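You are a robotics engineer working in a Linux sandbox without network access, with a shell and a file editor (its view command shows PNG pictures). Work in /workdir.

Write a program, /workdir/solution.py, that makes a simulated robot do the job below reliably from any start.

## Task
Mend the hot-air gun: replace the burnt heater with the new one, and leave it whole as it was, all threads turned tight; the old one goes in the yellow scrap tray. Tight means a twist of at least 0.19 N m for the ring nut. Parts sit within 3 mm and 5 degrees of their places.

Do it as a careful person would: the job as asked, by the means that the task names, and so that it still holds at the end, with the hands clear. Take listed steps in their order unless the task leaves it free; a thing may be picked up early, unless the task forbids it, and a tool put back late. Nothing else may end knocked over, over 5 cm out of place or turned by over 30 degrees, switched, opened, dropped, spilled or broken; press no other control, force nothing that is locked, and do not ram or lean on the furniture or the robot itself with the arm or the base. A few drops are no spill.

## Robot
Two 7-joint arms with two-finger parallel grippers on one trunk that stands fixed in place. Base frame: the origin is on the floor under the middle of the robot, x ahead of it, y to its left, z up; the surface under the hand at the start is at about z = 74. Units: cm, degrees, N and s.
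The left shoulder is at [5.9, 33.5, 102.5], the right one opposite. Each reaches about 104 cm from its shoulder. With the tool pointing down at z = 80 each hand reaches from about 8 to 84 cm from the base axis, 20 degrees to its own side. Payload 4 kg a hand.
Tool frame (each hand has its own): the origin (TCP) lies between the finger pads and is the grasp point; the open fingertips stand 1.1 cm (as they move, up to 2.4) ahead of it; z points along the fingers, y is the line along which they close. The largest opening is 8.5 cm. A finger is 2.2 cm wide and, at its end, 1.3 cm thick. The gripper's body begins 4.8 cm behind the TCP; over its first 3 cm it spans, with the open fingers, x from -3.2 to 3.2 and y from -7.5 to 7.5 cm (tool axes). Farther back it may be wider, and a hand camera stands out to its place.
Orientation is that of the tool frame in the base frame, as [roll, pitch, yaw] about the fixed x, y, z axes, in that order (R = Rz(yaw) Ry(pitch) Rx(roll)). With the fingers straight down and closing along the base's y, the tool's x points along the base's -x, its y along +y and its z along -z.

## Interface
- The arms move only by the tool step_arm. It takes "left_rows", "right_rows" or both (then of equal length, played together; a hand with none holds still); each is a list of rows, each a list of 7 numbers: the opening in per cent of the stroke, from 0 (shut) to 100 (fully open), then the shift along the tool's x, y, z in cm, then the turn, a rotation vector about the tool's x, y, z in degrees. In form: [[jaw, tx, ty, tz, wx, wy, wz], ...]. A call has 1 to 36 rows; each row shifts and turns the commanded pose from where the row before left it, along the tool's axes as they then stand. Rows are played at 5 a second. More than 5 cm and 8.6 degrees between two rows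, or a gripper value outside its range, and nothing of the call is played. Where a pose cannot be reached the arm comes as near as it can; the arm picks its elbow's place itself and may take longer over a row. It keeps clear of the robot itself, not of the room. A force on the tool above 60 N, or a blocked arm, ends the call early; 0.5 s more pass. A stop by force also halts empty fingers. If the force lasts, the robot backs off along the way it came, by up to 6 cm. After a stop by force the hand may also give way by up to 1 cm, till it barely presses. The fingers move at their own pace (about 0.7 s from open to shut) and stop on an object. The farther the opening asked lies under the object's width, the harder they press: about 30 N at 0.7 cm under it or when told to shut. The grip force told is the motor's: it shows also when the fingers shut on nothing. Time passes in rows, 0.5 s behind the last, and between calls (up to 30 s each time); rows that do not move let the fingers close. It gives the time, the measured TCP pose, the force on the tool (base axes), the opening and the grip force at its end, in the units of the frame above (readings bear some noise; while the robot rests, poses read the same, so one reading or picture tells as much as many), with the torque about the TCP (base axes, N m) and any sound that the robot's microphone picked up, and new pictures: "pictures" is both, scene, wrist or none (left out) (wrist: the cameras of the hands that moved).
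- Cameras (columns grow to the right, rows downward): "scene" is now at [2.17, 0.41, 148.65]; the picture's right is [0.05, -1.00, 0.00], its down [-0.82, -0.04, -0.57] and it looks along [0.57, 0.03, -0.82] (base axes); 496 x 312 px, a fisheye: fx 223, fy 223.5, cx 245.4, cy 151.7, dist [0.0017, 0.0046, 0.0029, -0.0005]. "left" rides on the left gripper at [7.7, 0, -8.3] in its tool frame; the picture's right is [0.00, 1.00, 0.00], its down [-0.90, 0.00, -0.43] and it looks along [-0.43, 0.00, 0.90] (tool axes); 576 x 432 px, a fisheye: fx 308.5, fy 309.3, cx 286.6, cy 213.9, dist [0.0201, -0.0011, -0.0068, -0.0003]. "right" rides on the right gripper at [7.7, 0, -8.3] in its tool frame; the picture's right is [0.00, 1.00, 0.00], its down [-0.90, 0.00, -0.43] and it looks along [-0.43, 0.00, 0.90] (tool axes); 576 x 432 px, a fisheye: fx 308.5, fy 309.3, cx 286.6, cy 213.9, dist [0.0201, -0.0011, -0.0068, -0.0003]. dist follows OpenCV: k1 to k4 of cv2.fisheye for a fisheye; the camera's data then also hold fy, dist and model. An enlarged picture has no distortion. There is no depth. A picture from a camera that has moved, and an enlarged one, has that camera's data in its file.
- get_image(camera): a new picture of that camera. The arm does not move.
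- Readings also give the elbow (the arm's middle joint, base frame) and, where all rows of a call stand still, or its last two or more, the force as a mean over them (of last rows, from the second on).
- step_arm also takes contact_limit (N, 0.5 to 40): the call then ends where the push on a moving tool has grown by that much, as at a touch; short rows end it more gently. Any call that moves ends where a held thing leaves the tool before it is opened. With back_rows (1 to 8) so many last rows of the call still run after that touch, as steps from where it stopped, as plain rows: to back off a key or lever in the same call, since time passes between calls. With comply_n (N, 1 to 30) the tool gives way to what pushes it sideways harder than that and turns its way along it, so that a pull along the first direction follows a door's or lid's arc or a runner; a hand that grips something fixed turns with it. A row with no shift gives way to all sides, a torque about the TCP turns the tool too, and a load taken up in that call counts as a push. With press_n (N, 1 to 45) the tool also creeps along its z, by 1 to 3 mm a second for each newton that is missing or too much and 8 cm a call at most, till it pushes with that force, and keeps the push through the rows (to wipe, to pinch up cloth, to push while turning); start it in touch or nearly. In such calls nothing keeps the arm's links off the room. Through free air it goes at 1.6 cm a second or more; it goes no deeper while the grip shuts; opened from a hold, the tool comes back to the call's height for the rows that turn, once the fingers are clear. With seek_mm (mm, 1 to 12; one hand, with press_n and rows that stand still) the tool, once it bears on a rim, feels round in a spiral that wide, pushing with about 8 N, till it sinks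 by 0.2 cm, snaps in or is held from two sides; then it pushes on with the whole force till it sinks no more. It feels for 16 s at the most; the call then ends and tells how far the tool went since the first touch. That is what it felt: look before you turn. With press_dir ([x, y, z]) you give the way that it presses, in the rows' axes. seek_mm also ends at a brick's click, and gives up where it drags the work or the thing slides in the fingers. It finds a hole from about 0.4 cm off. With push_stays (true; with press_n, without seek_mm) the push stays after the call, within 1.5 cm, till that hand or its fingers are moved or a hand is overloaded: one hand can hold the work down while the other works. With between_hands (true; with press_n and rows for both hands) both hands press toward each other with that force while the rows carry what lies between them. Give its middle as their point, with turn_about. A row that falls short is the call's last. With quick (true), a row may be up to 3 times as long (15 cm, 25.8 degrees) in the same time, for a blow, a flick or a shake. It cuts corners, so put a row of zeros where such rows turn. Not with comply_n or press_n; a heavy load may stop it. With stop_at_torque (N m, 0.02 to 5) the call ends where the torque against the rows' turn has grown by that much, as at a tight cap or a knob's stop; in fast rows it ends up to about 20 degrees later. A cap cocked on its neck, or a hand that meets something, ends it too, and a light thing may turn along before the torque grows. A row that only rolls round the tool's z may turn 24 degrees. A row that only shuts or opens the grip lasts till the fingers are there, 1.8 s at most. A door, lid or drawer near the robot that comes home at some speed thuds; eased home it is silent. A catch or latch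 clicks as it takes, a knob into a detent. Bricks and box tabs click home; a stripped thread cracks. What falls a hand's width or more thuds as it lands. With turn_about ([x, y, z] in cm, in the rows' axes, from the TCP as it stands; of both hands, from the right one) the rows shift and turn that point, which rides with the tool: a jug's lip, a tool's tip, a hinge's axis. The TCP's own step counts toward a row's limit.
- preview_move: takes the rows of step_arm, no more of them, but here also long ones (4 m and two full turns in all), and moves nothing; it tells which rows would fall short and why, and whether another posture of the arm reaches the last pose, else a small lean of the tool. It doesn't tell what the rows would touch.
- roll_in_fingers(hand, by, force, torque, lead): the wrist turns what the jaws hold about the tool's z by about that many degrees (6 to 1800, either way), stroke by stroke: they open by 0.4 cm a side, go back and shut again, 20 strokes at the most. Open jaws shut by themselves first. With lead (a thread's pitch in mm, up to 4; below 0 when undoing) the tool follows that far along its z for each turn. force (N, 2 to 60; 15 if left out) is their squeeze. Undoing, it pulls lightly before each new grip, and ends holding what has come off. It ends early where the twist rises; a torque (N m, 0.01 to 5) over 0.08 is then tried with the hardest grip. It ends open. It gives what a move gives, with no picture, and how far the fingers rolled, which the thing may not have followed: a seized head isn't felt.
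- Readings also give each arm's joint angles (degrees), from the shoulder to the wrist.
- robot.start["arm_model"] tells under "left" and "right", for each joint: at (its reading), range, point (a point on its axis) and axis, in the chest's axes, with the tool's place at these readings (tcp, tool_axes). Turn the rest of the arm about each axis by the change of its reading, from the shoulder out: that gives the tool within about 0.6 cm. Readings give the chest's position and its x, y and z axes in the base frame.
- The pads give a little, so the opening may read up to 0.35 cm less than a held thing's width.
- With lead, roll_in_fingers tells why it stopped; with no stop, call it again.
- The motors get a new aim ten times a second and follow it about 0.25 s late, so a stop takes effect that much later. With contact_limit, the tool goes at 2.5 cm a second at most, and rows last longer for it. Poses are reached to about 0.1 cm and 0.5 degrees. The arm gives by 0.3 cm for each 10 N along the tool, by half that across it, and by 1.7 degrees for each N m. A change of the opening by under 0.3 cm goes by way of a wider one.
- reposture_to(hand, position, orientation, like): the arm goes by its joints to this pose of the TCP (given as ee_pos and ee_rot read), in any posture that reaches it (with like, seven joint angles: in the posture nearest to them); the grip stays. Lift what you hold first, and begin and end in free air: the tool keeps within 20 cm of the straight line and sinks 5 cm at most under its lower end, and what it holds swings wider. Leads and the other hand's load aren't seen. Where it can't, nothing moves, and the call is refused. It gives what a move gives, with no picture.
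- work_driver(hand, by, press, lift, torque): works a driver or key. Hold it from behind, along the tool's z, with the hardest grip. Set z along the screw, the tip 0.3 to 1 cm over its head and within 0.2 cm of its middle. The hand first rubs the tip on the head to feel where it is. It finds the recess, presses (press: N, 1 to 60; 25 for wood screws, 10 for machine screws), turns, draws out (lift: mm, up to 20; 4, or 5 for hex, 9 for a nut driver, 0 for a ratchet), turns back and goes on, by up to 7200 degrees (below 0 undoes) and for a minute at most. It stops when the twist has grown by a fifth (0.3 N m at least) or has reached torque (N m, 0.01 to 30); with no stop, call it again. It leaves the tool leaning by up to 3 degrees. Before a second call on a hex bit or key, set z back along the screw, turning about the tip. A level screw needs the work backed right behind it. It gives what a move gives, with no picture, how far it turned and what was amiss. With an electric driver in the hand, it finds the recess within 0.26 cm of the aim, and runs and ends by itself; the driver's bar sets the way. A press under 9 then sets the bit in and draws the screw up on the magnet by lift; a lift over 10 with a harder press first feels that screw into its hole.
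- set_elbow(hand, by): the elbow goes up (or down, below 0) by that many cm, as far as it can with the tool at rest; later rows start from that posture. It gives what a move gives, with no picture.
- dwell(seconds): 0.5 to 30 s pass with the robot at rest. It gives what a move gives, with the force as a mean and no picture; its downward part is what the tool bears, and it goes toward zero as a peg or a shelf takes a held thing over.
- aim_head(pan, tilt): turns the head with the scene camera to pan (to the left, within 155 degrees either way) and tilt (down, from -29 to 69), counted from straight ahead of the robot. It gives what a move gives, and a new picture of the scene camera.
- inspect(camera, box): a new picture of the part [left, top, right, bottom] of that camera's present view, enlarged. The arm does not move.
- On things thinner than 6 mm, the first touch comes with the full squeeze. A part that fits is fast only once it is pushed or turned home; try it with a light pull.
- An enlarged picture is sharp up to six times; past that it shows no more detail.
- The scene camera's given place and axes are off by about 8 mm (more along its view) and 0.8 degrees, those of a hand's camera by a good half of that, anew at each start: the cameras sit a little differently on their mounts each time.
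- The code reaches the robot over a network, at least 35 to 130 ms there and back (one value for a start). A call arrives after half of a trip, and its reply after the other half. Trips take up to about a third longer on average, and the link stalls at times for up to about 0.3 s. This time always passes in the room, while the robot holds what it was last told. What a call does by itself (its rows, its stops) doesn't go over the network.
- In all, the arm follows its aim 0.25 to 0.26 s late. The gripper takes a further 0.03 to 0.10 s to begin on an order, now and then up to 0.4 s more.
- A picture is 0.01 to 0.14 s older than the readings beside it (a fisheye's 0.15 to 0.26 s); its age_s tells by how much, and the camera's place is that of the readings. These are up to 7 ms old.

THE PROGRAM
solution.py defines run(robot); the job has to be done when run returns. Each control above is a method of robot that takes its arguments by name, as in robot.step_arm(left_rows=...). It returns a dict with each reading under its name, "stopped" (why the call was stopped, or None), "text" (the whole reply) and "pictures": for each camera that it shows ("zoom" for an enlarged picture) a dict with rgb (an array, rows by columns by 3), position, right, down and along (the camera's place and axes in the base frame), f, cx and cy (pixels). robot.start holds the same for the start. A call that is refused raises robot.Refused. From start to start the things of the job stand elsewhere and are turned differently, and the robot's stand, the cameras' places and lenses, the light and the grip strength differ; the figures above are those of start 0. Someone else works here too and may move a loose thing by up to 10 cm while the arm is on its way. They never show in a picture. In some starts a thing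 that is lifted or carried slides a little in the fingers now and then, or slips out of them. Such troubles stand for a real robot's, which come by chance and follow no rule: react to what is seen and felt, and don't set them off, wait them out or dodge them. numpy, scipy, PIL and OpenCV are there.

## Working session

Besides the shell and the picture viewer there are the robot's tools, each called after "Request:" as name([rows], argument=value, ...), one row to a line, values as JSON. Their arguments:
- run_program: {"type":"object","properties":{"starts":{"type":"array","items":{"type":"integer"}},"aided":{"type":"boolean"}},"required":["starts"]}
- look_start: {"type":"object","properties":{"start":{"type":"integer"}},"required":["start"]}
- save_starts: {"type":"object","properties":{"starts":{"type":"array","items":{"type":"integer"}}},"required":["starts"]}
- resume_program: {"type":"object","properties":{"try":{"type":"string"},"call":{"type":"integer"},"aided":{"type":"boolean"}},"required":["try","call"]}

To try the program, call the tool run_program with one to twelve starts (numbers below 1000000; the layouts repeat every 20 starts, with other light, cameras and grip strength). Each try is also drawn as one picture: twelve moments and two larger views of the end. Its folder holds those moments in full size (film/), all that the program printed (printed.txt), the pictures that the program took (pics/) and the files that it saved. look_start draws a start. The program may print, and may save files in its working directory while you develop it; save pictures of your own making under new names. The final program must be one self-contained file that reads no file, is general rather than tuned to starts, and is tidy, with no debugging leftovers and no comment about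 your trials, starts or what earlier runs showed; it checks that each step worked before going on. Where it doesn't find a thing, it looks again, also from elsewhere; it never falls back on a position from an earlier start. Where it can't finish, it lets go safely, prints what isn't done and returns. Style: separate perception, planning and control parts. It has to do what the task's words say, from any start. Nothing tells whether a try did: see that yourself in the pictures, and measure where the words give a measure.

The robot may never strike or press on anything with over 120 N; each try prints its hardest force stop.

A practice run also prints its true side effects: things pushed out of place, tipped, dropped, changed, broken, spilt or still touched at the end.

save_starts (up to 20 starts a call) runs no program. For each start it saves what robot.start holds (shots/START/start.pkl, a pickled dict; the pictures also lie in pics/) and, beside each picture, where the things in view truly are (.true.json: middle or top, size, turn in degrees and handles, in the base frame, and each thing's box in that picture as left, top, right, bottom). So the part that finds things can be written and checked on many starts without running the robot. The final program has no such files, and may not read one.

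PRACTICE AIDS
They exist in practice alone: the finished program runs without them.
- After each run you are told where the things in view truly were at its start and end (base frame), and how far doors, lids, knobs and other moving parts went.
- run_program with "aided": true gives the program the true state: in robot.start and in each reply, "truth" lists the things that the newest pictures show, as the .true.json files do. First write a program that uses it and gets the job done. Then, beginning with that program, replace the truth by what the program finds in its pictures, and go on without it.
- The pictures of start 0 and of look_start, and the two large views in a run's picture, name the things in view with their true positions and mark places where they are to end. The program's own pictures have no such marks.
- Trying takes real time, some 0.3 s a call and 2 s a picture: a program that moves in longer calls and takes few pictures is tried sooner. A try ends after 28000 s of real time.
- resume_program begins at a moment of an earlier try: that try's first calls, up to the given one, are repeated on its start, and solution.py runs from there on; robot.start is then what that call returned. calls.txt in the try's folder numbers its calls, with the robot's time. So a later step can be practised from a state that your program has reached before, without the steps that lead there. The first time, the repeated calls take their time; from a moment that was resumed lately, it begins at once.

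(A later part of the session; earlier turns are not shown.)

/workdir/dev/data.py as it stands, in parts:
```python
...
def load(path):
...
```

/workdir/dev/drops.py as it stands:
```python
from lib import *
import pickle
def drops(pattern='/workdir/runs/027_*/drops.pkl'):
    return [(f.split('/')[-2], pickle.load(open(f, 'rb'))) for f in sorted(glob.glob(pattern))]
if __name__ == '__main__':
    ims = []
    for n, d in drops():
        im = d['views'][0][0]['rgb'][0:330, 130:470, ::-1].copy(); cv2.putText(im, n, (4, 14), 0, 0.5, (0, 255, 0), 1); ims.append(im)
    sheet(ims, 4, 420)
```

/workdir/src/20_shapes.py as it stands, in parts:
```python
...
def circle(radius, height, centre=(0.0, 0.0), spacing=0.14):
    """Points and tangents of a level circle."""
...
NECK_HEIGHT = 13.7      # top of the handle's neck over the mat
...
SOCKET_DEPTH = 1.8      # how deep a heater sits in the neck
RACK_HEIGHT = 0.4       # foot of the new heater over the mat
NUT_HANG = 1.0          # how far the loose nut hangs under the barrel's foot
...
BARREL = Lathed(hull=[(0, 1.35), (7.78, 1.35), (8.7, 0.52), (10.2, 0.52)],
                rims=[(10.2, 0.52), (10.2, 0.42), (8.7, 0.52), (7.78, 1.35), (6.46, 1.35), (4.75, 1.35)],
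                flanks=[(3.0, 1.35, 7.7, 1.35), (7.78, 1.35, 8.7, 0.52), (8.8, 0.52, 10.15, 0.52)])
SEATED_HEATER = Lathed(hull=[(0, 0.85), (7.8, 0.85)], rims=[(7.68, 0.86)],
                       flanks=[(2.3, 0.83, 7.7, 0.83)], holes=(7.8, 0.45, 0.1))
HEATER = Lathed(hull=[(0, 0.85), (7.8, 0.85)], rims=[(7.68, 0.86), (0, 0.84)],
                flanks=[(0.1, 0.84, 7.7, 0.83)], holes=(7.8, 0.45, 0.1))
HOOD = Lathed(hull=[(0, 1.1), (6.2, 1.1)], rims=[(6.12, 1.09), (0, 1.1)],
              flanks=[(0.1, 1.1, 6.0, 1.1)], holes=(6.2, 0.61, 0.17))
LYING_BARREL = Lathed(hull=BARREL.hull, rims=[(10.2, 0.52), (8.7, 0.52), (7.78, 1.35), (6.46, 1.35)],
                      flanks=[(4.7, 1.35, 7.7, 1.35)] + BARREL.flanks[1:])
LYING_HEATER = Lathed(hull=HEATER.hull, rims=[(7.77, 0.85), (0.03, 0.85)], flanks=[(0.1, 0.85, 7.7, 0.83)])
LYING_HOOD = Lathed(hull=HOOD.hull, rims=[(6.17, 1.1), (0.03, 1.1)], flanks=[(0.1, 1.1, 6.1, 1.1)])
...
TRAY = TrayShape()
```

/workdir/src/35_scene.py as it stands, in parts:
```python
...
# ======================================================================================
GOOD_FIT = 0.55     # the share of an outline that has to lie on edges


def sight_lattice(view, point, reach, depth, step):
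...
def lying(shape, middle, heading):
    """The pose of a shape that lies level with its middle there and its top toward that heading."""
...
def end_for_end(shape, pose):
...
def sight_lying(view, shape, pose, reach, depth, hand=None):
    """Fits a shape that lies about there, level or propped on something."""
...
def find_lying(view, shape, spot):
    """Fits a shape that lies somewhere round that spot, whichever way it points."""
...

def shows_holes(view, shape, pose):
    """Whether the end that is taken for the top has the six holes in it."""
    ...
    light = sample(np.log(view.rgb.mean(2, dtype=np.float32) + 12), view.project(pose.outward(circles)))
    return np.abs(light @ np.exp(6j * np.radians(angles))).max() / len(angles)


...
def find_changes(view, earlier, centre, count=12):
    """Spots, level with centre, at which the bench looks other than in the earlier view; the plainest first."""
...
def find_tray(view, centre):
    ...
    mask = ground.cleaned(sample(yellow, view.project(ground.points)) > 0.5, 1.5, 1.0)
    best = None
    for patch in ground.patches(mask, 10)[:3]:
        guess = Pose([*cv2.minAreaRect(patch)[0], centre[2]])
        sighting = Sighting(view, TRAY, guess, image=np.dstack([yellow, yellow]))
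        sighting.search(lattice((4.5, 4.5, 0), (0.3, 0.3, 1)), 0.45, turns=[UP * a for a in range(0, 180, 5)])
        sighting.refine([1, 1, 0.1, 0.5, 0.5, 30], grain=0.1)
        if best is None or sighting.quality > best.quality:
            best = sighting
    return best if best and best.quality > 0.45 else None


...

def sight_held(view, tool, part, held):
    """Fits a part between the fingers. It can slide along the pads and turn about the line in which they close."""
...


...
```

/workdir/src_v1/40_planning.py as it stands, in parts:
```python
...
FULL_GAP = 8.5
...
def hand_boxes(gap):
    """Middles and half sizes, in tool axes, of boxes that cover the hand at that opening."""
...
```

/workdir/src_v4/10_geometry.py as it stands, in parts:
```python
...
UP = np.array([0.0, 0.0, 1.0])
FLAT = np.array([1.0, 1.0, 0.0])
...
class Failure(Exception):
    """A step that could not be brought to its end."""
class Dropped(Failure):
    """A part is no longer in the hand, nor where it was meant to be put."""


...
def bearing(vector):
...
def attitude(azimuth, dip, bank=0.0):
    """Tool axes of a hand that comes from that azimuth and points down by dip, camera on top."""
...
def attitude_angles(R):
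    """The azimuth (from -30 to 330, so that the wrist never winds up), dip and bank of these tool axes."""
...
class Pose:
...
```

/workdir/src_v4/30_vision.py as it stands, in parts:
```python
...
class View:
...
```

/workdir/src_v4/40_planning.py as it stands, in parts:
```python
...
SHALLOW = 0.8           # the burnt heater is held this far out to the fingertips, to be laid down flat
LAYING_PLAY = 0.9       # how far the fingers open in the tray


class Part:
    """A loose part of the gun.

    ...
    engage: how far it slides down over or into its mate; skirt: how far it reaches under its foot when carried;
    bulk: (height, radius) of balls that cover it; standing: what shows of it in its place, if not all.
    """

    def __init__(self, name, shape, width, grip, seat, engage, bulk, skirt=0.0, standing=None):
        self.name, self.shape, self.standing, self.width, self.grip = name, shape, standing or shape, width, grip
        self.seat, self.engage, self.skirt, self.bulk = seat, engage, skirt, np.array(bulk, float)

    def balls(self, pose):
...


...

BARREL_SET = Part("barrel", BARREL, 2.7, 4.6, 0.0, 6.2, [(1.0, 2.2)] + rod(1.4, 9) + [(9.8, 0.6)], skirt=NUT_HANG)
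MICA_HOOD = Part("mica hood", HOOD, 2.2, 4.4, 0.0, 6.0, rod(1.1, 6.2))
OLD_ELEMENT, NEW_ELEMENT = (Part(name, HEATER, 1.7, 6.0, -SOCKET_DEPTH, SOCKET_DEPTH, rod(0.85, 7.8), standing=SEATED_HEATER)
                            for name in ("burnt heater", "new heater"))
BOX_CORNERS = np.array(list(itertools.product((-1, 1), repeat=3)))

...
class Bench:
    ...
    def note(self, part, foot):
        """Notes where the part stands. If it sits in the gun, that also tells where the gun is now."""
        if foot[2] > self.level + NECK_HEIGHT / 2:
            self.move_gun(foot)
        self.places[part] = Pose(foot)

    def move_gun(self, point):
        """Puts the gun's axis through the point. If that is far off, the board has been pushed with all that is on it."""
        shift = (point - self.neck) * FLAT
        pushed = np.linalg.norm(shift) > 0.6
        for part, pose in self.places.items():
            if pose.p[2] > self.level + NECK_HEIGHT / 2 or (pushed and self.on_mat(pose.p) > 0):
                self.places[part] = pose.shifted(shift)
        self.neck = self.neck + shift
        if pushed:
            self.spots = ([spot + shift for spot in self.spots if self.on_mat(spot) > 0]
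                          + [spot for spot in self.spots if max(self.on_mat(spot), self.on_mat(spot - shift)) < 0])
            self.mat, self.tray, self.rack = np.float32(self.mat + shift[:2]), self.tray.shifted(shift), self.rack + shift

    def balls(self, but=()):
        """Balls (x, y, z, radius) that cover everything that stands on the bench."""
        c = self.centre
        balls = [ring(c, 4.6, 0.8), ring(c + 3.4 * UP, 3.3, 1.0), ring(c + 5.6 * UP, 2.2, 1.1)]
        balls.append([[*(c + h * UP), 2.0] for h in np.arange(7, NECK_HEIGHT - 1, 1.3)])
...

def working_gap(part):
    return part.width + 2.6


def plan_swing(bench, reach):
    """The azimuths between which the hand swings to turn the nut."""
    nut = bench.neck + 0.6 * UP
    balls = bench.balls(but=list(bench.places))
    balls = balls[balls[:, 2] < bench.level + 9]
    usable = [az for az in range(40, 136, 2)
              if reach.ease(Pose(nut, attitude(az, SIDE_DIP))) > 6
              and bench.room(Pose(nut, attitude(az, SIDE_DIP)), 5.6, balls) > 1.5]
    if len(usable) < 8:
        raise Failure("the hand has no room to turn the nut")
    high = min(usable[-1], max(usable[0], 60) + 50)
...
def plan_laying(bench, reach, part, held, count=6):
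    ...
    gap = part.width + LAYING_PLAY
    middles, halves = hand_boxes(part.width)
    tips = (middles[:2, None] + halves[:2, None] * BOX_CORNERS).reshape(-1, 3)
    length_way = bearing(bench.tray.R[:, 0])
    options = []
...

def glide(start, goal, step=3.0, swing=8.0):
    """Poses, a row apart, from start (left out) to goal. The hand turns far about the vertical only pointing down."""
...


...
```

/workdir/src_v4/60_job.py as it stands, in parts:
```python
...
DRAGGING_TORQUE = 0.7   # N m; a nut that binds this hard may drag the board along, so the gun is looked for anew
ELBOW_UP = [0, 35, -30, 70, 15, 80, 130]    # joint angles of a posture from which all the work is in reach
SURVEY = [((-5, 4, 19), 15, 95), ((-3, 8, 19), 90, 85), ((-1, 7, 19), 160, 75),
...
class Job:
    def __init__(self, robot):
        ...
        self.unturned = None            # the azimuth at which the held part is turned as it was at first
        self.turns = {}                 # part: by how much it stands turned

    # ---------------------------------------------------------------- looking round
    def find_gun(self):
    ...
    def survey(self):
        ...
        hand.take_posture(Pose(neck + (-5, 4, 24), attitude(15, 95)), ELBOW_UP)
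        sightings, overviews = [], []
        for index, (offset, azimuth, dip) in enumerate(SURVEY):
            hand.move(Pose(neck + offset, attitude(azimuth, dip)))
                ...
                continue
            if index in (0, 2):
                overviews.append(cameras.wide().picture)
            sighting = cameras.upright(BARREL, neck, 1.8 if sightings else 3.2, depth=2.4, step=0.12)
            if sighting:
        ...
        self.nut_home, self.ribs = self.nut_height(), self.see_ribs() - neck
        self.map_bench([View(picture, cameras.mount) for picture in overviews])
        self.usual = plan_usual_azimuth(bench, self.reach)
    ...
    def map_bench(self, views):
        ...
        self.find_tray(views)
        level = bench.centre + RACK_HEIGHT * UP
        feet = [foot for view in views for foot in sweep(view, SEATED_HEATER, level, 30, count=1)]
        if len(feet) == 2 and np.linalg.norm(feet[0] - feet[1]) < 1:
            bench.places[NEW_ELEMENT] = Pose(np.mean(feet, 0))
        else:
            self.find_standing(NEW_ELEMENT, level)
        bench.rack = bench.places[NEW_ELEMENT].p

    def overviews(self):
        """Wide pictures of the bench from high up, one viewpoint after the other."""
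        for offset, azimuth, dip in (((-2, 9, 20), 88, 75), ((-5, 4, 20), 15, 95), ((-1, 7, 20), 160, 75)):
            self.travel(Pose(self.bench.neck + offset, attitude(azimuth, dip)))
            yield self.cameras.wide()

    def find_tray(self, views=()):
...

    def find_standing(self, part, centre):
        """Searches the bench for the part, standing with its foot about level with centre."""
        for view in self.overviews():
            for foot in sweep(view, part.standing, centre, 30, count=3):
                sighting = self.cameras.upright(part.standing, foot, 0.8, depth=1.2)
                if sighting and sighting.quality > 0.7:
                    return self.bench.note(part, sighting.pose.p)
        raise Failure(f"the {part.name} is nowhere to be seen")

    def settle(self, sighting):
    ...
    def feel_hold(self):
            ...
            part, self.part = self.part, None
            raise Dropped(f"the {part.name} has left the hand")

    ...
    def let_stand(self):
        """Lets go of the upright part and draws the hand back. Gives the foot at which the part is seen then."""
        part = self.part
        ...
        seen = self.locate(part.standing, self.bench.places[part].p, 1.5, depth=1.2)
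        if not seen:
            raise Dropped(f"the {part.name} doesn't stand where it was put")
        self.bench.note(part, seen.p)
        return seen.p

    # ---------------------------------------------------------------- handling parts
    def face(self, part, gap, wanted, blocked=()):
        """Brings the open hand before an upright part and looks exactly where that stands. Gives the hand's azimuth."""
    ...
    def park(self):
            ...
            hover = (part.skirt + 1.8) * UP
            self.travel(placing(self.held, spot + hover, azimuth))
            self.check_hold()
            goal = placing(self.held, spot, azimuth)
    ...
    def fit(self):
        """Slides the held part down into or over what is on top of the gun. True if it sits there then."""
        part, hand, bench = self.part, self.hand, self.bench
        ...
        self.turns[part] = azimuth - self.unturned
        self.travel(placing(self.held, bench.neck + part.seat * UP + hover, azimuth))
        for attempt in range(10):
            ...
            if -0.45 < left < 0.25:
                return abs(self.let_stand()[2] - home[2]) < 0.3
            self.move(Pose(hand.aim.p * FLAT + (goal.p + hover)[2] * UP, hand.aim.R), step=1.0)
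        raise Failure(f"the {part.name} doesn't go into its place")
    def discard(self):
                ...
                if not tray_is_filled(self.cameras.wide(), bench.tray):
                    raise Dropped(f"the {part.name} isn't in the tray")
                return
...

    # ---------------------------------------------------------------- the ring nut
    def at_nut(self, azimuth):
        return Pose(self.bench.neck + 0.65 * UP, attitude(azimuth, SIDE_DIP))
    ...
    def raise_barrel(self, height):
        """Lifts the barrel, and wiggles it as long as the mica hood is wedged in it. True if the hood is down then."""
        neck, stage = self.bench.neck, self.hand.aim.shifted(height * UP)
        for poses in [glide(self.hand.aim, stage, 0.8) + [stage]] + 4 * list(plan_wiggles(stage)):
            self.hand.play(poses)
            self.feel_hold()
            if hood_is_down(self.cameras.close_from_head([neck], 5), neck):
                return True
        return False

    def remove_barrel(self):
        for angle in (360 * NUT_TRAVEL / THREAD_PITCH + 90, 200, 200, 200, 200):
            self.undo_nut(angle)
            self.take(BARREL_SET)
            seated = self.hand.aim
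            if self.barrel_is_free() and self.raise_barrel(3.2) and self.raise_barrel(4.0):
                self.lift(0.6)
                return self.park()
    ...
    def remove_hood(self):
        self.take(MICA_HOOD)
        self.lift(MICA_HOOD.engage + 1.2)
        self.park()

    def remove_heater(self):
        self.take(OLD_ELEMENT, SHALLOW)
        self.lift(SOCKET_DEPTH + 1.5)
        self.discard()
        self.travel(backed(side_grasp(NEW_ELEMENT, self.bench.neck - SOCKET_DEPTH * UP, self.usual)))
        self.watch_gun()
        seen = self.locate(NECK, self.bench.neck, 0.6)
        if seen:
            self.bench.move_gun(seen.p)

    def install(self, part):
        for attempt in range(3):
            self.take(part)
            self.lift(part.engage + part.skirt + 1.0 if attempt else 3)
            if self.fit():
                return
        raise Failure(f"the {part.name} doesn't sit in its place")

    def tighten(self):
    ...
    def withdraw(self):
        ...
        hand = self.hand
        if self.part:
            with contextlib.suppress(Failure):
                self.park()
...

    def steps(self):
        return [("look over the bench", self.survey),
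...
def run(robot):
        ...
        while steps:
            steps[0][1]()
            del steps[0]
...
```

View /workdir/m.png

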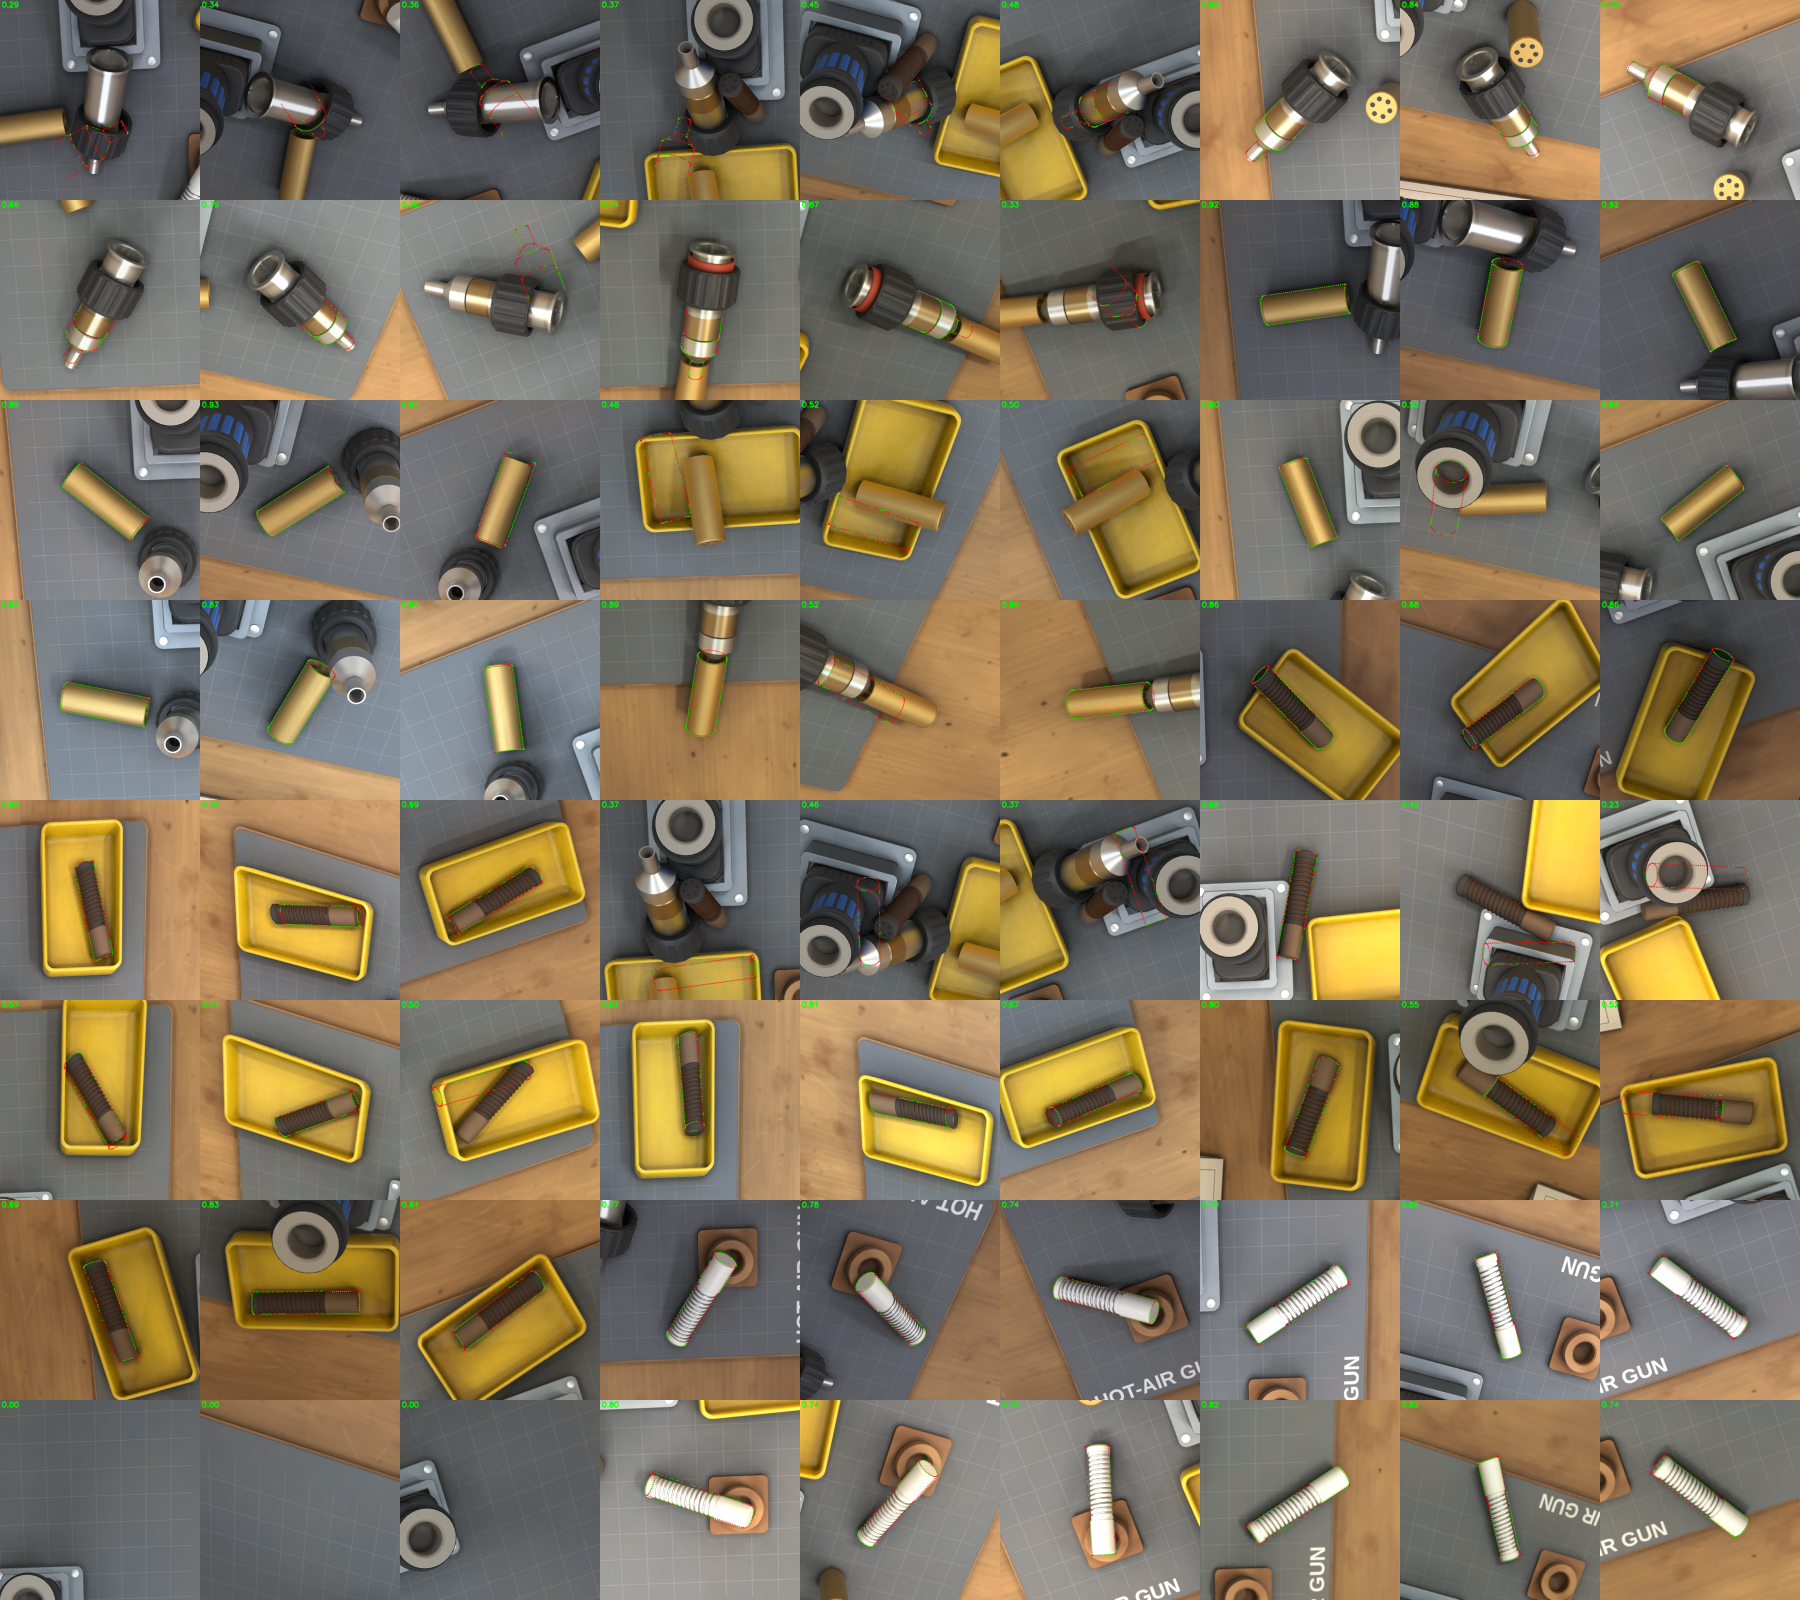

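```bash
cd /workdir; python3 - <<'EOF'
def edit(p, *pairs):
    s=open(p).read()
    for a,b in pairs:
        assert s.count(a)==1, (p, a, s.count(a))
        s=s.replace(a,b)
    open(p,'w').write(s)

edit('src/10_geometry.py', ('''    """A part is no longer in the hand, nor where it was meant to be put."""
''','''    """A part is neither in the hand nor where it was meant to be."""

    def __init__(self, part, what):
        super().__init__(f"the {part.name} {what}")
        self.part = part
'''))

edit('src/35_scene.py',
('''    best = None
    for reach, swings in ((0.4, [0]), (2.0, range(-36, 37, 6))):
        sighting = Sighting(view, part.shape, tool @ held, hand=(tool, part.width))
        offsets = lattice((reach, 0.1, reach), (0.1, 0.1, 0.1)) @ tool.R.T
        sighting.search(offsets, 0.1, turns=[swing * tool.R[:, 1] for swing in swings], pivot=part.grip)
        sighting.refine([1, 0.1, 1, 0.5, 6, 0.5], axes=tool.R, pivot=part.grip)
''','''    best = None
    for slide, reach, swing in ((0, 0.4, 0), (0, 2.0, 36), (3.5, 2.0, 18)):
        pivot = grip_height(held) + slide
        if slide and pivot > part.shape.height - 1:
            break
        sighting = Sighting(view, part.shape, tool @ held @ Pose(-slide * UP), hand=(tool, part.width))
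        offsets = lattice((reach, 0.1, reach), (0.1, 0.1, 0.1)) @ tool.R.T
        sighting.search(offsets, 0.1, turns=[a * tool.R[:, 1] for a in range(-swing, swing + 1, 6)], pivot=pivot)
        sighting.refine([1, 0.1, 1, 0.5, 6, 0.5], axes=tool.R, pivot=pivot)
'''),
('''def sight_held(''','''def grip_height(held):
    """How far over its foot the fingers hold a part, given its pose in tool axes."""
    return held.inverse().p[2]


def sight_held('''),
('''GOOD_FIT = 0.55     # the share of an outline that has to lie on edges
''','''GOOD_FIT = 0.55     # the share of an outline that has to lie on edges
SURE_FIT = 0.62     # the same where nothing tells beforehand that the thing is there
'''))

edit('src/40_planning.py',
('''LAYING_PLAY = 0.9       # how far the fingers open in the tray
''','''LAYING_PLAY = 0.9       # how far the fingers open in the tray
PICKING_PLAY = 2.0      # how far they open round a part that lies
PICKING_HOVER = 6.0     # the hand looks at a lying part from this far over its grasp
'''),
('''    bulk: (height, radius) of balls that cover it; standing: what shows of it in its place, if not all.
    """

    def __init__(self, name, shape, width, grip, seat, engage, bulk, skirt=0.0, standing=None):
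        self.name, self.shape, self.standing, self.width, self.grip = name, shape, standing or shape, width, grip
        self.seat, self.engage, self.skirt, self.bulk = seat, engage, skirt, np.array(bulk, float)
''','''    bulk: (height, radius) of balls that cover it; standing: what shows of it in its place, if not all;
    lying: what shows of it when it lies; holds: the heights at which it can be gripped then, the best first.
    """

    def __init__(self, name, shape, width, grip, seat, engage, bulk, lying, holds, skirt=0.0, standing=None):
        self.name, self.shape, self.standing, self.lying = name, shape, standing or shape, lying
        self.width, self.grip, self.holds = width, grip, holds
        self.seat, self.engage, self.skirt, self.bulk = seat, engage, skirt, np.array(bulk, float)
'''),
('''BARREL_SET = Part("barrel", BARREL, 2.7, 4.6, 0.0, 6.2, [(1.0, 2.2)] + rod(1.4, 9) + [(9.8, 0.6)], skirt=NUT_HANG)
MICA_HOOD = Part("mica hood", HOOD, 2.2, 4.4, 0.0, 6.0, rod(1.1, 6.2))
OLD_ELEMENT, NEW_ELEMENT = (Part(name, HEATER, 1.7, 6.0, -SOCKET_DEPTH, SOCKET_DEPTH, rod(0.85, 7.8), standing=SEATED_HEATER)
                            for name in ("burnt heater", "new heater"))
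''','''BARREL_SET = Part("barrel", BARREL, width=2.7, grip=4.6, seat=0.0, engage=6.2, skirt=NUT_HANG,
                  bulk=[(1.0, 2.2)] + rod(1.4, 9) + [(9.8, 0.6)], lying=LYING_BARREL, holds=(6.1, 6.8))
MICA_HOOD = Part("mica hood", HOOD, width=2.2, grip=4.4, seat=0.0, engage=6.0,
                 bulk=rod(1.1, 6.2), lying=LYING_HOOD, holds=(4.4, 5.1, 3.1, 1.2))
OLD_ELEMENT, NEW_ELEMENT = (Part(name, HEATER, width=1.7, grip=6.0, seat=-SOCKET_DEPTH, engage=SOCKET_DEPTH, standing=SEATED_HEATER,
                                 bulk=rod(0.85, 7.8), lying=LYING_HEATER, holds=(5.8, 4.5, 6.7, 3.0, 1.2))
                            for name in ("burnt heater", "new heater"))
'''),
('''        if foot[2] > self.level + NECK_HEIGHT / 2:
            self.move_gun(foot)
        self.places[part] = Pose(foot)
''','''        self.places[part] = Pose(foot)
        if self.in_gun(part):
            self.move_gun(foot)
            self.places[part] = Pose(foot)

    def in_gun(self, part):
        return part in self.places and self.places[part].p[2] > self.level + NECK_HEIGHT / 2

    def is_home(self, part):
        return self.in_gun(part) and abs(self.places[part].p[2] - self.neck[2] - part.seat) < 0.3

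    def is_taken(self, foot, but):
        """Whether another part is known to stand on that spot beside the gun."""
        return any(np.linalg.norm(pose.p - foot) < 2.5 for part, pose in self.places.items()
                   if part is not but and not self.in_gun(part))

    def in_tray(self, *points):
        return bool((np.abs(self.tray.inward(points)[:, :2]) < TRAY.half).all())
'''),
('''            if pose.p[2] > self.level + NECK_HEIGHT / 2 or (pushed and self.on_mat(pose.p) > 0):''',
 '''            if self.in_gun(part) or (pushed and self.on_mat(pose.p) > 0):'''),
('''def working_gap(part):
    return part.width + 2.6
''','''def working_gap(part):
    return part.width + 2.6


def fingertips(gap):
    """The corners of the two finger pads, in tool axes."""
    middles, halves = hand_boxes(gap)
    return (middles[:2, None] + halves[:2, None] * BOX_CORNERS).reshape(-1, 3)


def can_stand(held):
    """Whether a part that is held like this can be stood on its foot with the hand clear of the mat."""
    return 10 < np.degrees(np.arctan2(-held.R[2, 2], held.R[0, 2])) < 50 and grip_height(held) > 3.5
'''),
('''    middles, halves = hand_boxes(part.width)
    tips = (middles[:2, None] + halves[:2, None] * BOX_CORNERS).reshape(-1, 3)
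    length_way''','''    tips = fingertips(part.width)
    length_way'''),
('''def glide(''','''def plan_picking(bench, reach, part, pose, to_stand):
    """Poses of the tool that grip a lying part from above, the best first; to_stand: so that it can be stood up."""
    if to_stand:
        ways = [(height, 180, pose.lean + dip) for dip in (SIDE_DIP, SIDE_DIP + 8, SIDE_DIP - 6) for height in part.holds if height > 4]
    else:
        ways = [(height, end, dip) for dip in (90, 70, 50, 35) for height in part.holds for end in (180, 0)]
    balls, options = bench.balls(but=[part]), []
    for rank, (height, end, dip) in enumerate(ways):
        R = attitude(bearing(pose.R[:, 2]) + end, dip)
        overhang = -(fingertips(part.width) @ R.T)[:, 2].min() - part.width / 2 + 0.1
        tool = backed(Pose(pose.along(height), R), overhang / -R[2, 2])
        path = [tool.shifted(lift * UP) for lift in (0, 3, PICKING_HOVER, 12)]
        ease = min(reach.ease(step) for step in path)
        if ease > 3 and -20 < attitude_angles(R)[0] < 295:
            room = min(bench.room(step, part.width + PICKING_PLAY, balls, floor=False) for step in path)
            if room > (0.3 if to_stand else -1.2):
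                options.append((min(room, 1.2) + 0.03 * min(ease, 15) - 0.5 * rank / len(ways), tool))
    return [tool for _, tool in sorted(options, key=lambda option: -option[0])]


def plan_relaying(bench, reach, part, held, dip):
    """The tool's pose that lays the held part in the open, where it can be gripped to be stood up, whichever end is its top."""
    shape, balls = part.lying, bench.balls(but=[part])

    def openness(spot):
        free = (np.linalg.norm((balls[:, :3] - spot) * FLAT, axis=1) - balls[:, 3]).min()
        return min(free, 10) + 2 * min(bench.on_mat(spot), 5)

    for spot in sorted(bench.spots, key=openness, reverse=True)[:150:3]:
        for azimuth in (90, 60, 120, 30, 150, 0, 180):
            R = attitude(azimuth, dip)
            tool = Pose(spot + part.width / 2 * UP - R @ held.along(shape.middle), R)
            pose = lying(shape, spot + part.width / 2 * UP, bearing(R @ held.R[:, 2]))
            ends = [pose, end_for_end(shape, pose)] if part.shape.holes else [pose]
            room = bench.room(tool.shifted(UP), part.width + PICKING_PLAY, balls, part.balls(held), floor=False)
            if room > 1 and reach.ease(tool) > 5 and all(plan_picking(bench, reach, part, end, True) for end in ends):
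                return tool
    raise Failure(f"there is no room to lay the {part.name} down")


def glide('''))

edit('src/60_job.py',
('''        self.turns = {}                 # part: by how much it stands turned
''','''        self.turns = {}                 # part: by how much it stands turned
        self.lookouts = []              # poses of the tool high over the bench, each with a picture from the outset
'''),
('''        sightings, overviews = [], []
''','''        sightings = []
'''),
('''            if index in (0, 2):
                overviews.append(cameras.wide().picture)
''','''            if index < 3:
                self.lookouts.append((hand.aim, cameras.wide().picture))
'''),
('''        self.map_bench([View(picture, cameras.mount) for picture in overviews])''',
 '''        self.map_bench([View(picture, cameras.mount) for _, picture in self.lookouts[::2]])'''),
('''        level = bench.centre + RACK_HEIGHT * UP
        feet = [foot for view in views for foot in sweep(view, SEATED_HEATER, level, 30, count=1)]
        if len(feet) == 2 and np.linalg.norm(feet[0] - feet[1]) < 1:
            bench.places[NEW_ELEMENT] = Pose(np.mean(feet, 0))
        else:
            self.find_standing(NEW_ELEMENT, level)
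''','''        feet = [foot for view in views for foot in sweep(view, SEATED_HEATER, bench.centre + RACK_HEIGHT * UP, 30, count=1)]
        if len(feet) == 2 and np.linalg.norm(feet[0] - feet[1]) < 1:
            bench.places[NEW_ELEMENT] = Pose(np.mean(feet, 0))
        elif not any(self.find_standing(view, NEW_ELEMENT, bench.level + RACK_HEIGHT) for view in self.overviews()):
            raise Failure("the new heater is nowhere to be seen")
'''),
('''        for offset, azimuth, dip in (((-2, 9, 20), 88, 75), ((-5, 4, 20), 15, 95), ((-1, 7, 20), 160, 75)):
            self.travel(Pose(self.bench.neck + offset, attitude(azimuth, dip)))
            yield self.cameras.wide()
''','''        for tool, _ in self.lookouts:
            self.travel(tool)
            yield self.cameras.wide()
'''),
('''    def find_standing(self, part, centre):
        """Searches the bench for the part, standing with its foot about level with centre."""
        for view in self.overviews():
            for foot in sweep(view, part.standing, centre, 30, count=3):
                sighting = self.cameras.upright(part.standing, foot, 0.8, depth=1.2)
                if sighting and sighting.quality > 0.7:
                    return self.bench.note(part, sighting.pose.p)
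        raise Failure(f"the {part.name} is nowhere to be seen")
''','''    def find_standing(self, view, part, level):
        """Searches the overview for the part, standing with its foot about at that level. True if its place is known then."""
        for foot in sweep(view, part.standing, self.bench.neck * FLAT + level * UP, 30, count=3):
            sighting = self.cameras.upright(part.standing, foot, 0.8, depth=1.2)
            if sighting and sighting.quality > 0.7 and not self.bench.is_taken(sighting.pose.p, part):
                self.bench.note(part, sighting.pose.p)
                return True
        return False

    def find_fallen(self, part):
        """Searches the bench for a part that has fallen. Gives its sighting if it lies; if it stands, notes its place."""
        bench, cameras = self.bench, self.cameras
        for view, (_, earlier) in zip(self.overviews(), self.lookouts):
            if any(self.find_standing(view, part, level) for level in (bench.neck[2] + part.seat, bench.level)):
                return None
            best = None
            for spot in find_changes(view, View(earlier, cameras.mount), bench.centre + part.width / 2 * UP):
                close = cameras.close([spot], 8)
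                sighting = close and find_lying(close, part.lying, spot)
                if not sighting or (part is NEW_ELEMENT and not is_pale(sighting)):
                    continue
                if sighting.quality > (best.quality if best else SURE_FIT):
                    best = sighting
                if sighting.quality > 0.78:
                    break
            if best:
                return best
        raise Failure(f"the {part.name} is nowhere to be seen")
'''),
('''raise Dropped(f"the {part.name} has left the hand")''','''raise Dropped(part, "has left the hand")'''),
('''        """Lets go of the upright part and draws the hand back. Gives the foot at which the part is seen then."""''',
 '''        """Lets go of the upright part, draws the hand back and looks where the part stands."""'''),
('''            raise Dropped(f"the {part.name} doesn't stand where it was put")
        self.bench.note(part, seen.p)
        return seen.p
''','''            raise Dropped(part, "doesn't stand where it was put")
        self.bench.note(part, seen.p)
'''),
('''            if not seen:
                self.find_standing(part, bench.centre * FLAT + foot[2] * UP)
                continue
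            bench.note(part, seen.p)
            if np.linalg.norm(seen.p - foot) < 0.8:
                return azimuth
''','''            if seen:
                bench.note(part, seen.p)
                if np.linalg.norm(seen.p - foot) < 0.8:
                    return azimuth
            elif not any(self.find_standing(view, part, foot[2]) for view in self.overviews()):
                raise Dropped(part, "no longer stands")
'''),
('''            self.travel(placing(self.held, spot + hover, azimuth))
''','''            self.travel(placing(self.held, spot + hover + SLIDE_MARGIN * UP, azimuth))
'''),
('''        """Slides the held part down into or over what is on top of the gun. True if it sits there then."""''',
 '''        """Slides the held part down into or over what is on top of the gun, and lets go of it there."""'''),
('''        self.travel(placing(self.held, bench.neck + part.seat * UP + hover, azimuth))''',
 '''        self.travel(placing(self.held, bench.neck + (part.seat + SLIDE_MARGIN) * UP + hover, azimuth))'''),
('''                return abs(self.let_stand()[2] - home[2]) < 0.3
''','''                return self.let_stand()
'''),
('''raise Dropped(f"the {part.name} isn't in the tray")''','''raise Dropped(part, "isn't in the tray")'''),
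('''    # ---------------------------------------------------------------- the ring nut
''','''    # ---------------------------------------------------------------- parts that have fallen
    def hover_over(self, part, pose, to_stand):
        """Brings the open hand over the best grasp of the lying part. Gives that grasp, or None if there is none."""
        gap = part.width + PICKING_PLAY
        for grasp in plan_picking(self.bench, self.reach, part, pose, to_stand)[:6]:
            hover = grasp.shifted(PICKING_HOVER * UP)
            if self.hand.can_follow(*self.route(hover, gap), grasp):
                self.travel(hover, gap)
                return grasp
        return None

    def pick_up(self, part, from_above):
        """Grips a lying part from above, if it can be done with its top toward the camera. True if it is known to be so."""
        hand, shape = self.hand, part.lying
        choices = [(False, True), (True, True), (False, False)] if part.shape.holes else [(False, True), (False, False)]
        for flipped, to_stand in choices[-1:] if part is OLD_ELEMENT else choices:
            def oriented(pose):
                return end_for_end(shape, pose) if flipped else pose

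            pose = from_above.pose
            if not self.hover_over(part, oriented(pose), to_stand):
                continue
            view = self.cameras.close([pose.p, pose.along(shape.height)], 3.5)
            near = sight_lying(view, shape, pose, 2.0, 2.4, hand=(hand.pose, hand.gap))
            if to_stand and part.shape.holes and not shows_holes(view, part.shape, oriented(near.pose)):
                continue
            pose = oriented(fuse(from_above, near) if near.quality > GOOD_FIT else pose)
            grasp = self.hover_over(part, pose, to_stand)
            if grasp:
                self.grip_lying(part, pose, grasp)
                return to_stand
        raise Failure(f"the hand can't get at the {part.name} where it lies")

    def grip_lying(self, part, pose, grasp):
        hand = self.hand
        self.lower(grasp)
        self.move(hand.aim.shifted(0.25 * UP))
        hand.set_gap(part.width - 0.8)
        self.part, self.held, self.unturned = part, hand.pose.inverse() @ pose, self.usual
        self.held.p[1] = 0
        self.feel_hold()
        self.move(hand.aim.shifted(PICKING_HOVER * UP), step=1.0)

    def lay_aside(self):
        """Lays a part that was picked up as it lay on a spot where the hand gets at it better."""
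        part, hand = self.part, self.hand
        goal = plan_relaying(self.bench, self.reach, part, self.held, attitude_angles(hand.aim.R)[1])
        self.travel(goal.shifted(PICKING_HOVER * UP))
        self.lower(goal.shifted(-UP), force=2.0)
        self.let_go(part.width + PICKING_PLAY)

    def recover(self, part):
        """Finds a part that has fallen, and sees to it that it stands again. The burnt heater stays in the hand or tray."""
        hand, bench = self.hand, self.bench
        for _ in range(4):
            bench.places.pop(part, None)
            self.move(hand.aim, gap=max(hand.gap, part.width + PICKING_PLAY))
            self.move(backed(hand.aim), step=1.0, contact_limit=4)
            self.move(Pose(hand.aim.p * FLAT + self.lookouts[0][0].p[2] * UP, hand.aim.R))
            hand.set_gap(FULL_GAP)
            sighting = self.find_fallen(part)
            if sighting is None:
                self.face(part, working_gap(part), self.usual)
                return
            if part is OLD_ELEMENT and bench.in_tray(sighting.pose.p, sighting.pose.along(HEATER.height)):
                return
            top_up = self.pick_up(part, sighting)
            if part is OLD_ELEMENT:
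                return
            if top_up:
                self.check_hold()
                if can_stand(self.held):
                    return self.park()
            self.lay_aside()
        raise Failure(f"the {part.name} could not be stood up again")

    # ---------------------------------------------------------------- the ring nut
'''),
('''        """Lifts the barrel, and wiggles it as long as the mica hood is wedged in it. True if the hood is down then."""''',
 '''        """Lifts the barrel, and wiggles it as long as the mica hood is wedged in it. True if the hood is down then.

        A barrel that has slid down in the fingers isn't wiggled, since they would work its nozzle loose.
        """'''),
('''                return True
        return False

    def remove_barrel(self):
''','''                return True
            self.check_hold()
            if grip_height(self.held) > BARREL_SET.grip + 1.2:
                break
        return False

    def remove_barrel(self):
        if not self.bench.in_gun(BARREL_SET):
            return
'''),
('''        self.take(MICA_HOOD)
        self.lift(MICA_HOOD.engage + 1.2)
        self.park()

    def remove_heater(self):
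        self.take(OLD_ELEMENT, SHALLOW)
        self.lift(SOCKET_DEPTH + 1.5)
        self.discard()
''','''        if self.bench.in_gun(MICA_HOOD):
            self.take(MICA_HOOD)
            self.lift(MICA_HOOD.engage + 1.2)
            self.park()

    def remove_heater(self):
        if OLD_ELEMENT in self.bench.places:
            self.take(OLD_ELEMENT, SHALLOW)
            self.lift(SOCKET_DEPTH + 1.5)
        if self.part:
            self.discard()
'''),
('''        for attempt in range(3):
            self.take(part)
            self.lift(part.engage + part.skirt + 1.0 if attempt else 3)
            if self.fit():
                return
        raise Failure(f"the {part.name} doesn't sit in its place")
''','''        for attempt in itertools.count():
            if self.bench.is_home(part):
                return
            if attempt == 3:
                raise Failure(f"the {part.name} doesn't sit in its place")
            clear = part.engage + part.skirt + 1.0 if self.bench.in_gun(part) else 3
            self.take(part)
            self.lift(clear)
            self.fit()
'''),
('''        if self.part:
            with contextlib''','''        if self.part and can_stand(self.held):
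            with contextlib'''),
('''    def steps(self):''','''    def carry_out(self, step):
        """Does the step; if a part falls on the way, recovers it and goes on from there."""
        fallen = None
        for _ in range(6):
            try:
                if fallen:
                    self.recover(fallen.part)
                return step()
            except Dropped as drop:
                fallen = drop
        raise fallen

    def steps(self):'''),
('''            steps[0][1]()''','''            job.carry_out(steps[0][1])'''),
('''ELBOW_UP =''','''SLIDE_MARGIN = 1.5      # a part is carried this much higher than it needs, in case it slides down in the fingers
ELBOW_UP ='''))

edit('src/35_scene.py', ('''def shows_holes(''','''def is_pale(sighting):
    """Whether the thing is lighter than what lies round it, as the new heater is and the burnt one isn't."""
    axis = np.linspace(sighting.pose.along(0.5), sighting.pose.along(sighting.shape.height - 0.5), 30)
    return np.median(sample(sighting.image, sighting.view.project(axis))[:, 2]) > np.median(sighting.image[..., 2]) + 0.35


def shows_holes('''),
('''    return np.abs(light @ np.exp(6j * np.radians(angles))).max() / len(angles)
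''','''    return holes_strength(light, angles) > 0.07


def holes_strength(light, angles):
    return np.abs(light @ np.exp(6j * np.radians(angles))).max() / len(angles)
'''))
EOF
./build.sh; cd dev; cat > t_pale.py <<'EOF'
from drops import *
for n, d in drops():
    for name in ('burnt heater', 'new heater'):
        t = d['truth'][name]; c = np.array(t['centre'])
        if t.get('tilt', 0) < 50 or c[2] < 70: continue
        out = []
        for pic, zooms in d['views']:
            z = View(zooms[name], d['mount']); im = np.log(z.rgb.astype(np.float32) + 12)
            px = z.project(c + lattice((0.4, 0.4, 0), (0.2, 0.2, 1)))
            v = np.median(sample(im, px), 0); out.append((v - np.median(im, (0, 1))).round(2))
        print(n, name, *out)
EOF
python3 t_pale.py
```

```text
027_start0 burnt heater [-0.38 -0.64 -0.52] [-0.38 -0.49 -0.45] [-0.47 -0.56 -0.42]
027_start0 new heater [0.46 0.46 0.5 ] [0.65 0.63 0.67] [0.5  0.49 0.51]
027_start1 burnt heater [-0.69 -0.69 -0.62] [-0.68 -0.67 -0.5 ] [-0.64 -0.67 -0.56]
027_start1 new heater [0.57 0.56 0.52] [0.5  0.5  0.49] [0.58 0.59 0.58]Traceback (most recent call last):
  File "/workdir/dev/t_pale.py", line 4, in <module>
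    t = d['truth'][name]; c = np.array(t['centre'])
        ~~~~~~~~~~^^^^^^
KeyError: 'burnt heater'
```

```bash
cd /workdir; python3 - <<'EOF'
p='src/35_scene.py'; s=open(p).read()
s=s.replace('''np.median(sample(sighting.image, sighting.view.project(axis))[:, 2]) > np.median(sighting.image[..., 2]) + 0.35''','''np.median(sample(sighting.image, sighting.view.project(axis)).mean(1)) > np.median(sighting.image.mean(2))''')
open(p,'w').write(s)
EOF
cd dev; cat data.py | head -30; cat > t_pick.py <<'EOF'
from drops import *
import time, multiprocessing as mp
def work(a):
    n, d = a; st = pickle.load(open(f'/workdir/shots/{n.split("start")[1]}/start.pkl', 'rb')); reach = Reach(st, 'left')
    b = Bench(d['bench']['neck']); b.__dict__.update(d['bench']); b.tray = Pose(*b.tray); b.leaflet = b.leaflet and Pose(*b.leaflet)
    b.places = {OLD_ELEMENT: Pose(b.neck - 1.8 * UP), NEW_ELEMENT: Pose(b.rack)}
    usual = plan_usual_azimuth(b, reach)
    spot, az = plan_parking(b, reach, BARREL_SET, usual); b.places[BARREL_SET] = Pose(spot)
    rng = np.random.default_rng(0); part = MICA_HOOD; balls = b.balls(); res = []; t0 = time.time()
    while len(res) < 40:
        pose = lying(part.lying, b.centre + rng.normal(0, 6, 3) * FLAT + [0, 6, 1.1], rng.uniform(0, 360)); mine = part.balls(pose)
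        if (np.linalg.norm(mine[:, None, :3] - balls[:, :3], axis=2) - mine[:, None, 3] - balls[:, 3]).min() < -0.3 or b.in_tray(pose.along(3)): continue
        s = plan_picking(b, reach, part, pose, True); a = plan_picking(b, reach, part, pose, False)
        room = min(b.room(a[0].shifted(l * UP), 4.2, balls, floor=False) for l in (0, 3, 6)) if a else -9
        res.append('S' if s else 'a' if room > 0.2 else 'm' if a else '-')
    t1 = time.time(); out = ''
    for dip in (90, 50, 35):
        tool = backed(Pose(np.zeros(3), attitude(0, dip)), 1.5); held = tool.inverse() @ lying(part.lying, np.zeros(3), 180)
        try: g = plan_relaying(b, reach, part, held, dip); out += f' {(g.p - b.centre).round()} {attitude_angles(g.R)[0]:.0f}'
        except Failure: out += ' FAIL'
    return f'{n} {"".join(sorted(res))} {(t1 - t0) / 40:.2f}s {out} {time.time() - t1:.1f}s'
if __name__ == '__main__':
    with mp.Pool(2) as p: print('\n'.join(p.map(work, drops())))
EOF
export OMP_NUM_THREADS=1 OPENBLAS_NUM_THREADS=1; time python3 t_pick.py
```

```text
import json, cv2, numpy as np, glob, os
def load(path):
    path = path.replace('.png', '')
    d = json.load(open(path + '.json'))
    d = {k: (np.array(v) if isinstance(v, list) else v) for k, v in d.items()}
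    d['rgb'] = cv2.imread(path + '.png')[..., ::-1].copy()
    return d
def things(start):
    out = {}
    for f in glob.glob(f'/workdir/shots/{start%20}/pics/*.true.json'):
        d = json.load(open(f))
        for t in (d if isinstance(d, list) else d.get('things', d)): out[t['name']] = t
    return out
027_start0 -----SSSSSSSSaaaaaaaaaaaaammmmmmmmmmmmmm 0.15s  [ -7. -15.   3.] 60 [ -7. -15.   2.] 30 [-11. -16.   2.] 30 0.7s
027_start1 -----SSSSSSSSSSSaaaaaaaaaaaammmmmmmmmmmm 0.17s  [  4. -12.   3.] 60 [10. 17.  2.] 90 [10. 18.  2.] 90 1.5s
027_start13 ------SSSSaaaaaaaaaaaaaaaaammmmmmmmmmmmm 0.14s  [ -3. -13.   3.] 30 [ -7. -12.   2.] 90 [ 9. 13.  2.] 90 1.4s
027_start18 ------SSSSSSSaaaaaaaaaaaaaaaaaaaammmmmmm 0.17s  [ -9. -13.   3.] 90 [ -9. -13.   2.] 90 [-10. -14.   2.] 30 0.4s
027_start2 ------SSSSSaaaaaaaaaaaaaaammmmmmmmmmmmmm 0.17s  [ -9. -14.   3.] 30 [-12. -10.   2.] 90 FAIL 1.4s
027_start3 -----SSSSSSSSSSSSaaaaaaaaaaaaaammmmmmmmm 0.17s  [  4. -12.   3.] 60 [  3. -14.   2.] 60 FAIL 1.6s
027_start4 -------SSSSSaaaaaaaaaaaaaammmmmmmmmmmmmm 0.13s  FAIL FAIL FAIL 2.5s
027_start5 -------SSSSSSaaaaaaaaaaaammmmmmmmmmmmmmm 0.18s  [ -9. -13.   3.] 30 [ -8. -15.   2.] 30 [10. 18.  2.] 90 1.3s
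027_start7 -------SSSSSSSaaaaaaaaaaaaaammmmmmmmmmmm 0.16s  [ -9. -14.   3.] 90 [ -9. -13.   2.] 90 [ -5. -14.   2.] 30 0.3s
027_start8 -----SSaaaaaaaaaaaaammmmmmmmmmmmmmmmmmmm 0.12s  [ -8. -13.   3.] 30 [ -8. -14.   2.] 30 FAIL 1.0s
real	0m53.745s
user	1m31.036s
sys	0m1.021s
```

```bash
cd /workdir/dev; cat > t_pick2.py <<'EOF'
from drops import *
n, d = drops()[5]
st = pickle.load(open(f'/workdir/shots/{n.split("start")[1]}/start.pkl', 'rb')); reach = Reach(st, 'left')
print(d['bench']['neck'])
for p in ([45, -12], [45, 10], [55, -12], [55, 10], [65, -12], [65, 10], [70, 20]):
    print(p, ' '.join(f'{reach.ease(Pose([*p, 77.5], attitude(az, 110))):4.0f}' for az in range(-30, 330, 20)))
b = Bench(d['bench']['neck']); b.__dict__.update(d['bench']); b.tray = Pose(*b.tray); b.leaflet = b.leaflet and Pose(*b.leaflet)
b.places = {OLD_ELEMENT: Pose(b.neck - 1.8 * UP), NEW_ELEMENT: Pose(b.rack)}
usual = plan_usual_azimuth(b, reach)
spot, az = plan_parking(b, reach, BARREL_SET, usual); b.places[BARREL_SET] = Pose(spot)
rng = np.random.default_rng(0); part = MICA_HOOD; balls = b.balls(); k = 0
im = np.full((900, 800, 3), 255, np.uint8); px = lambda p: (int((p[0] - b.centre[0] + 20) * 20), int((p[1] - b.centre[1] + 18) * 20))
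for ball in balls: cv2.circle(im, px(ball), int(ball[3] * 20), (170, 170, 170), 1)
while k < 70:
    pose = lying(part.lying, b.centre + rng.normal(0, 6, 3) * FLAT + [0, 6, 1.1], rng.uniform(0, 360)); mine = part.balls(pose)
    if (np.linalg.norm(mine[:, None, :3] - balls[:, :3], axis=2) - mine[:, None, 3] - balls[:, 3]).min() < -0.3 or b.in_tray(pose.along(3)): continue
    k += 1
    s = plan_picking(b, reach, part, pose, True); a = plan_picking(b, reach, part, pose, False)
    room = min(b.room(a[0].shifted(l * UP), 4.2, balls, floor=False) for l in (0, 3, 6)) if a else -9
    col = (0, 180, 0) if s else (255, 0, 0) if room > 0.2 else (0, 160, 255) if a else (0, 0, 255)
    cv2.arrowedLine(im, px(pose.p), px(pose.along(6.2)), col, 2, tipLength=0.1)
    if not s and room < 0.2: cv2.putText(im, f'{room:.1f}', px(pose.along(3)), 0, 0.45, (0, 0, 0), 1)
cv2.imwrite('/workdir/m.png', im)
EOF
python3 t_pick2.py
```

```text
[53.28  2.58 88.65]
[45, -12]   46   51   50   44   37   29   23   17   15   17   22   29   36   44   50   51   37   45
[45, 10]   16   18   22   29   36   43   50   52   50   49   50   53   49   42   35   28   22   18
[55, -12]   48   45   40   32   23   11  -31  -35  -36  -36  -34  -30   15   26   35   42   39   32
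[55, 10]   33   34   38   44   52   48   42   37   33   32   32   35   40   46   52   48   40   35
[65, -12]   34   31   24   13  -32  -38  -44  -48  -50  -50  -48  -45  -39  -33    9   22   29   11
[65, 10]   37   53   51   46   40   32   23   14    3  -30  -30    5   15   25   34   41   47   44
[70, 20]   26   47   50   46   40   32   23   11  -31  -33  -34  -33   -4   14   25   34   41   47
```

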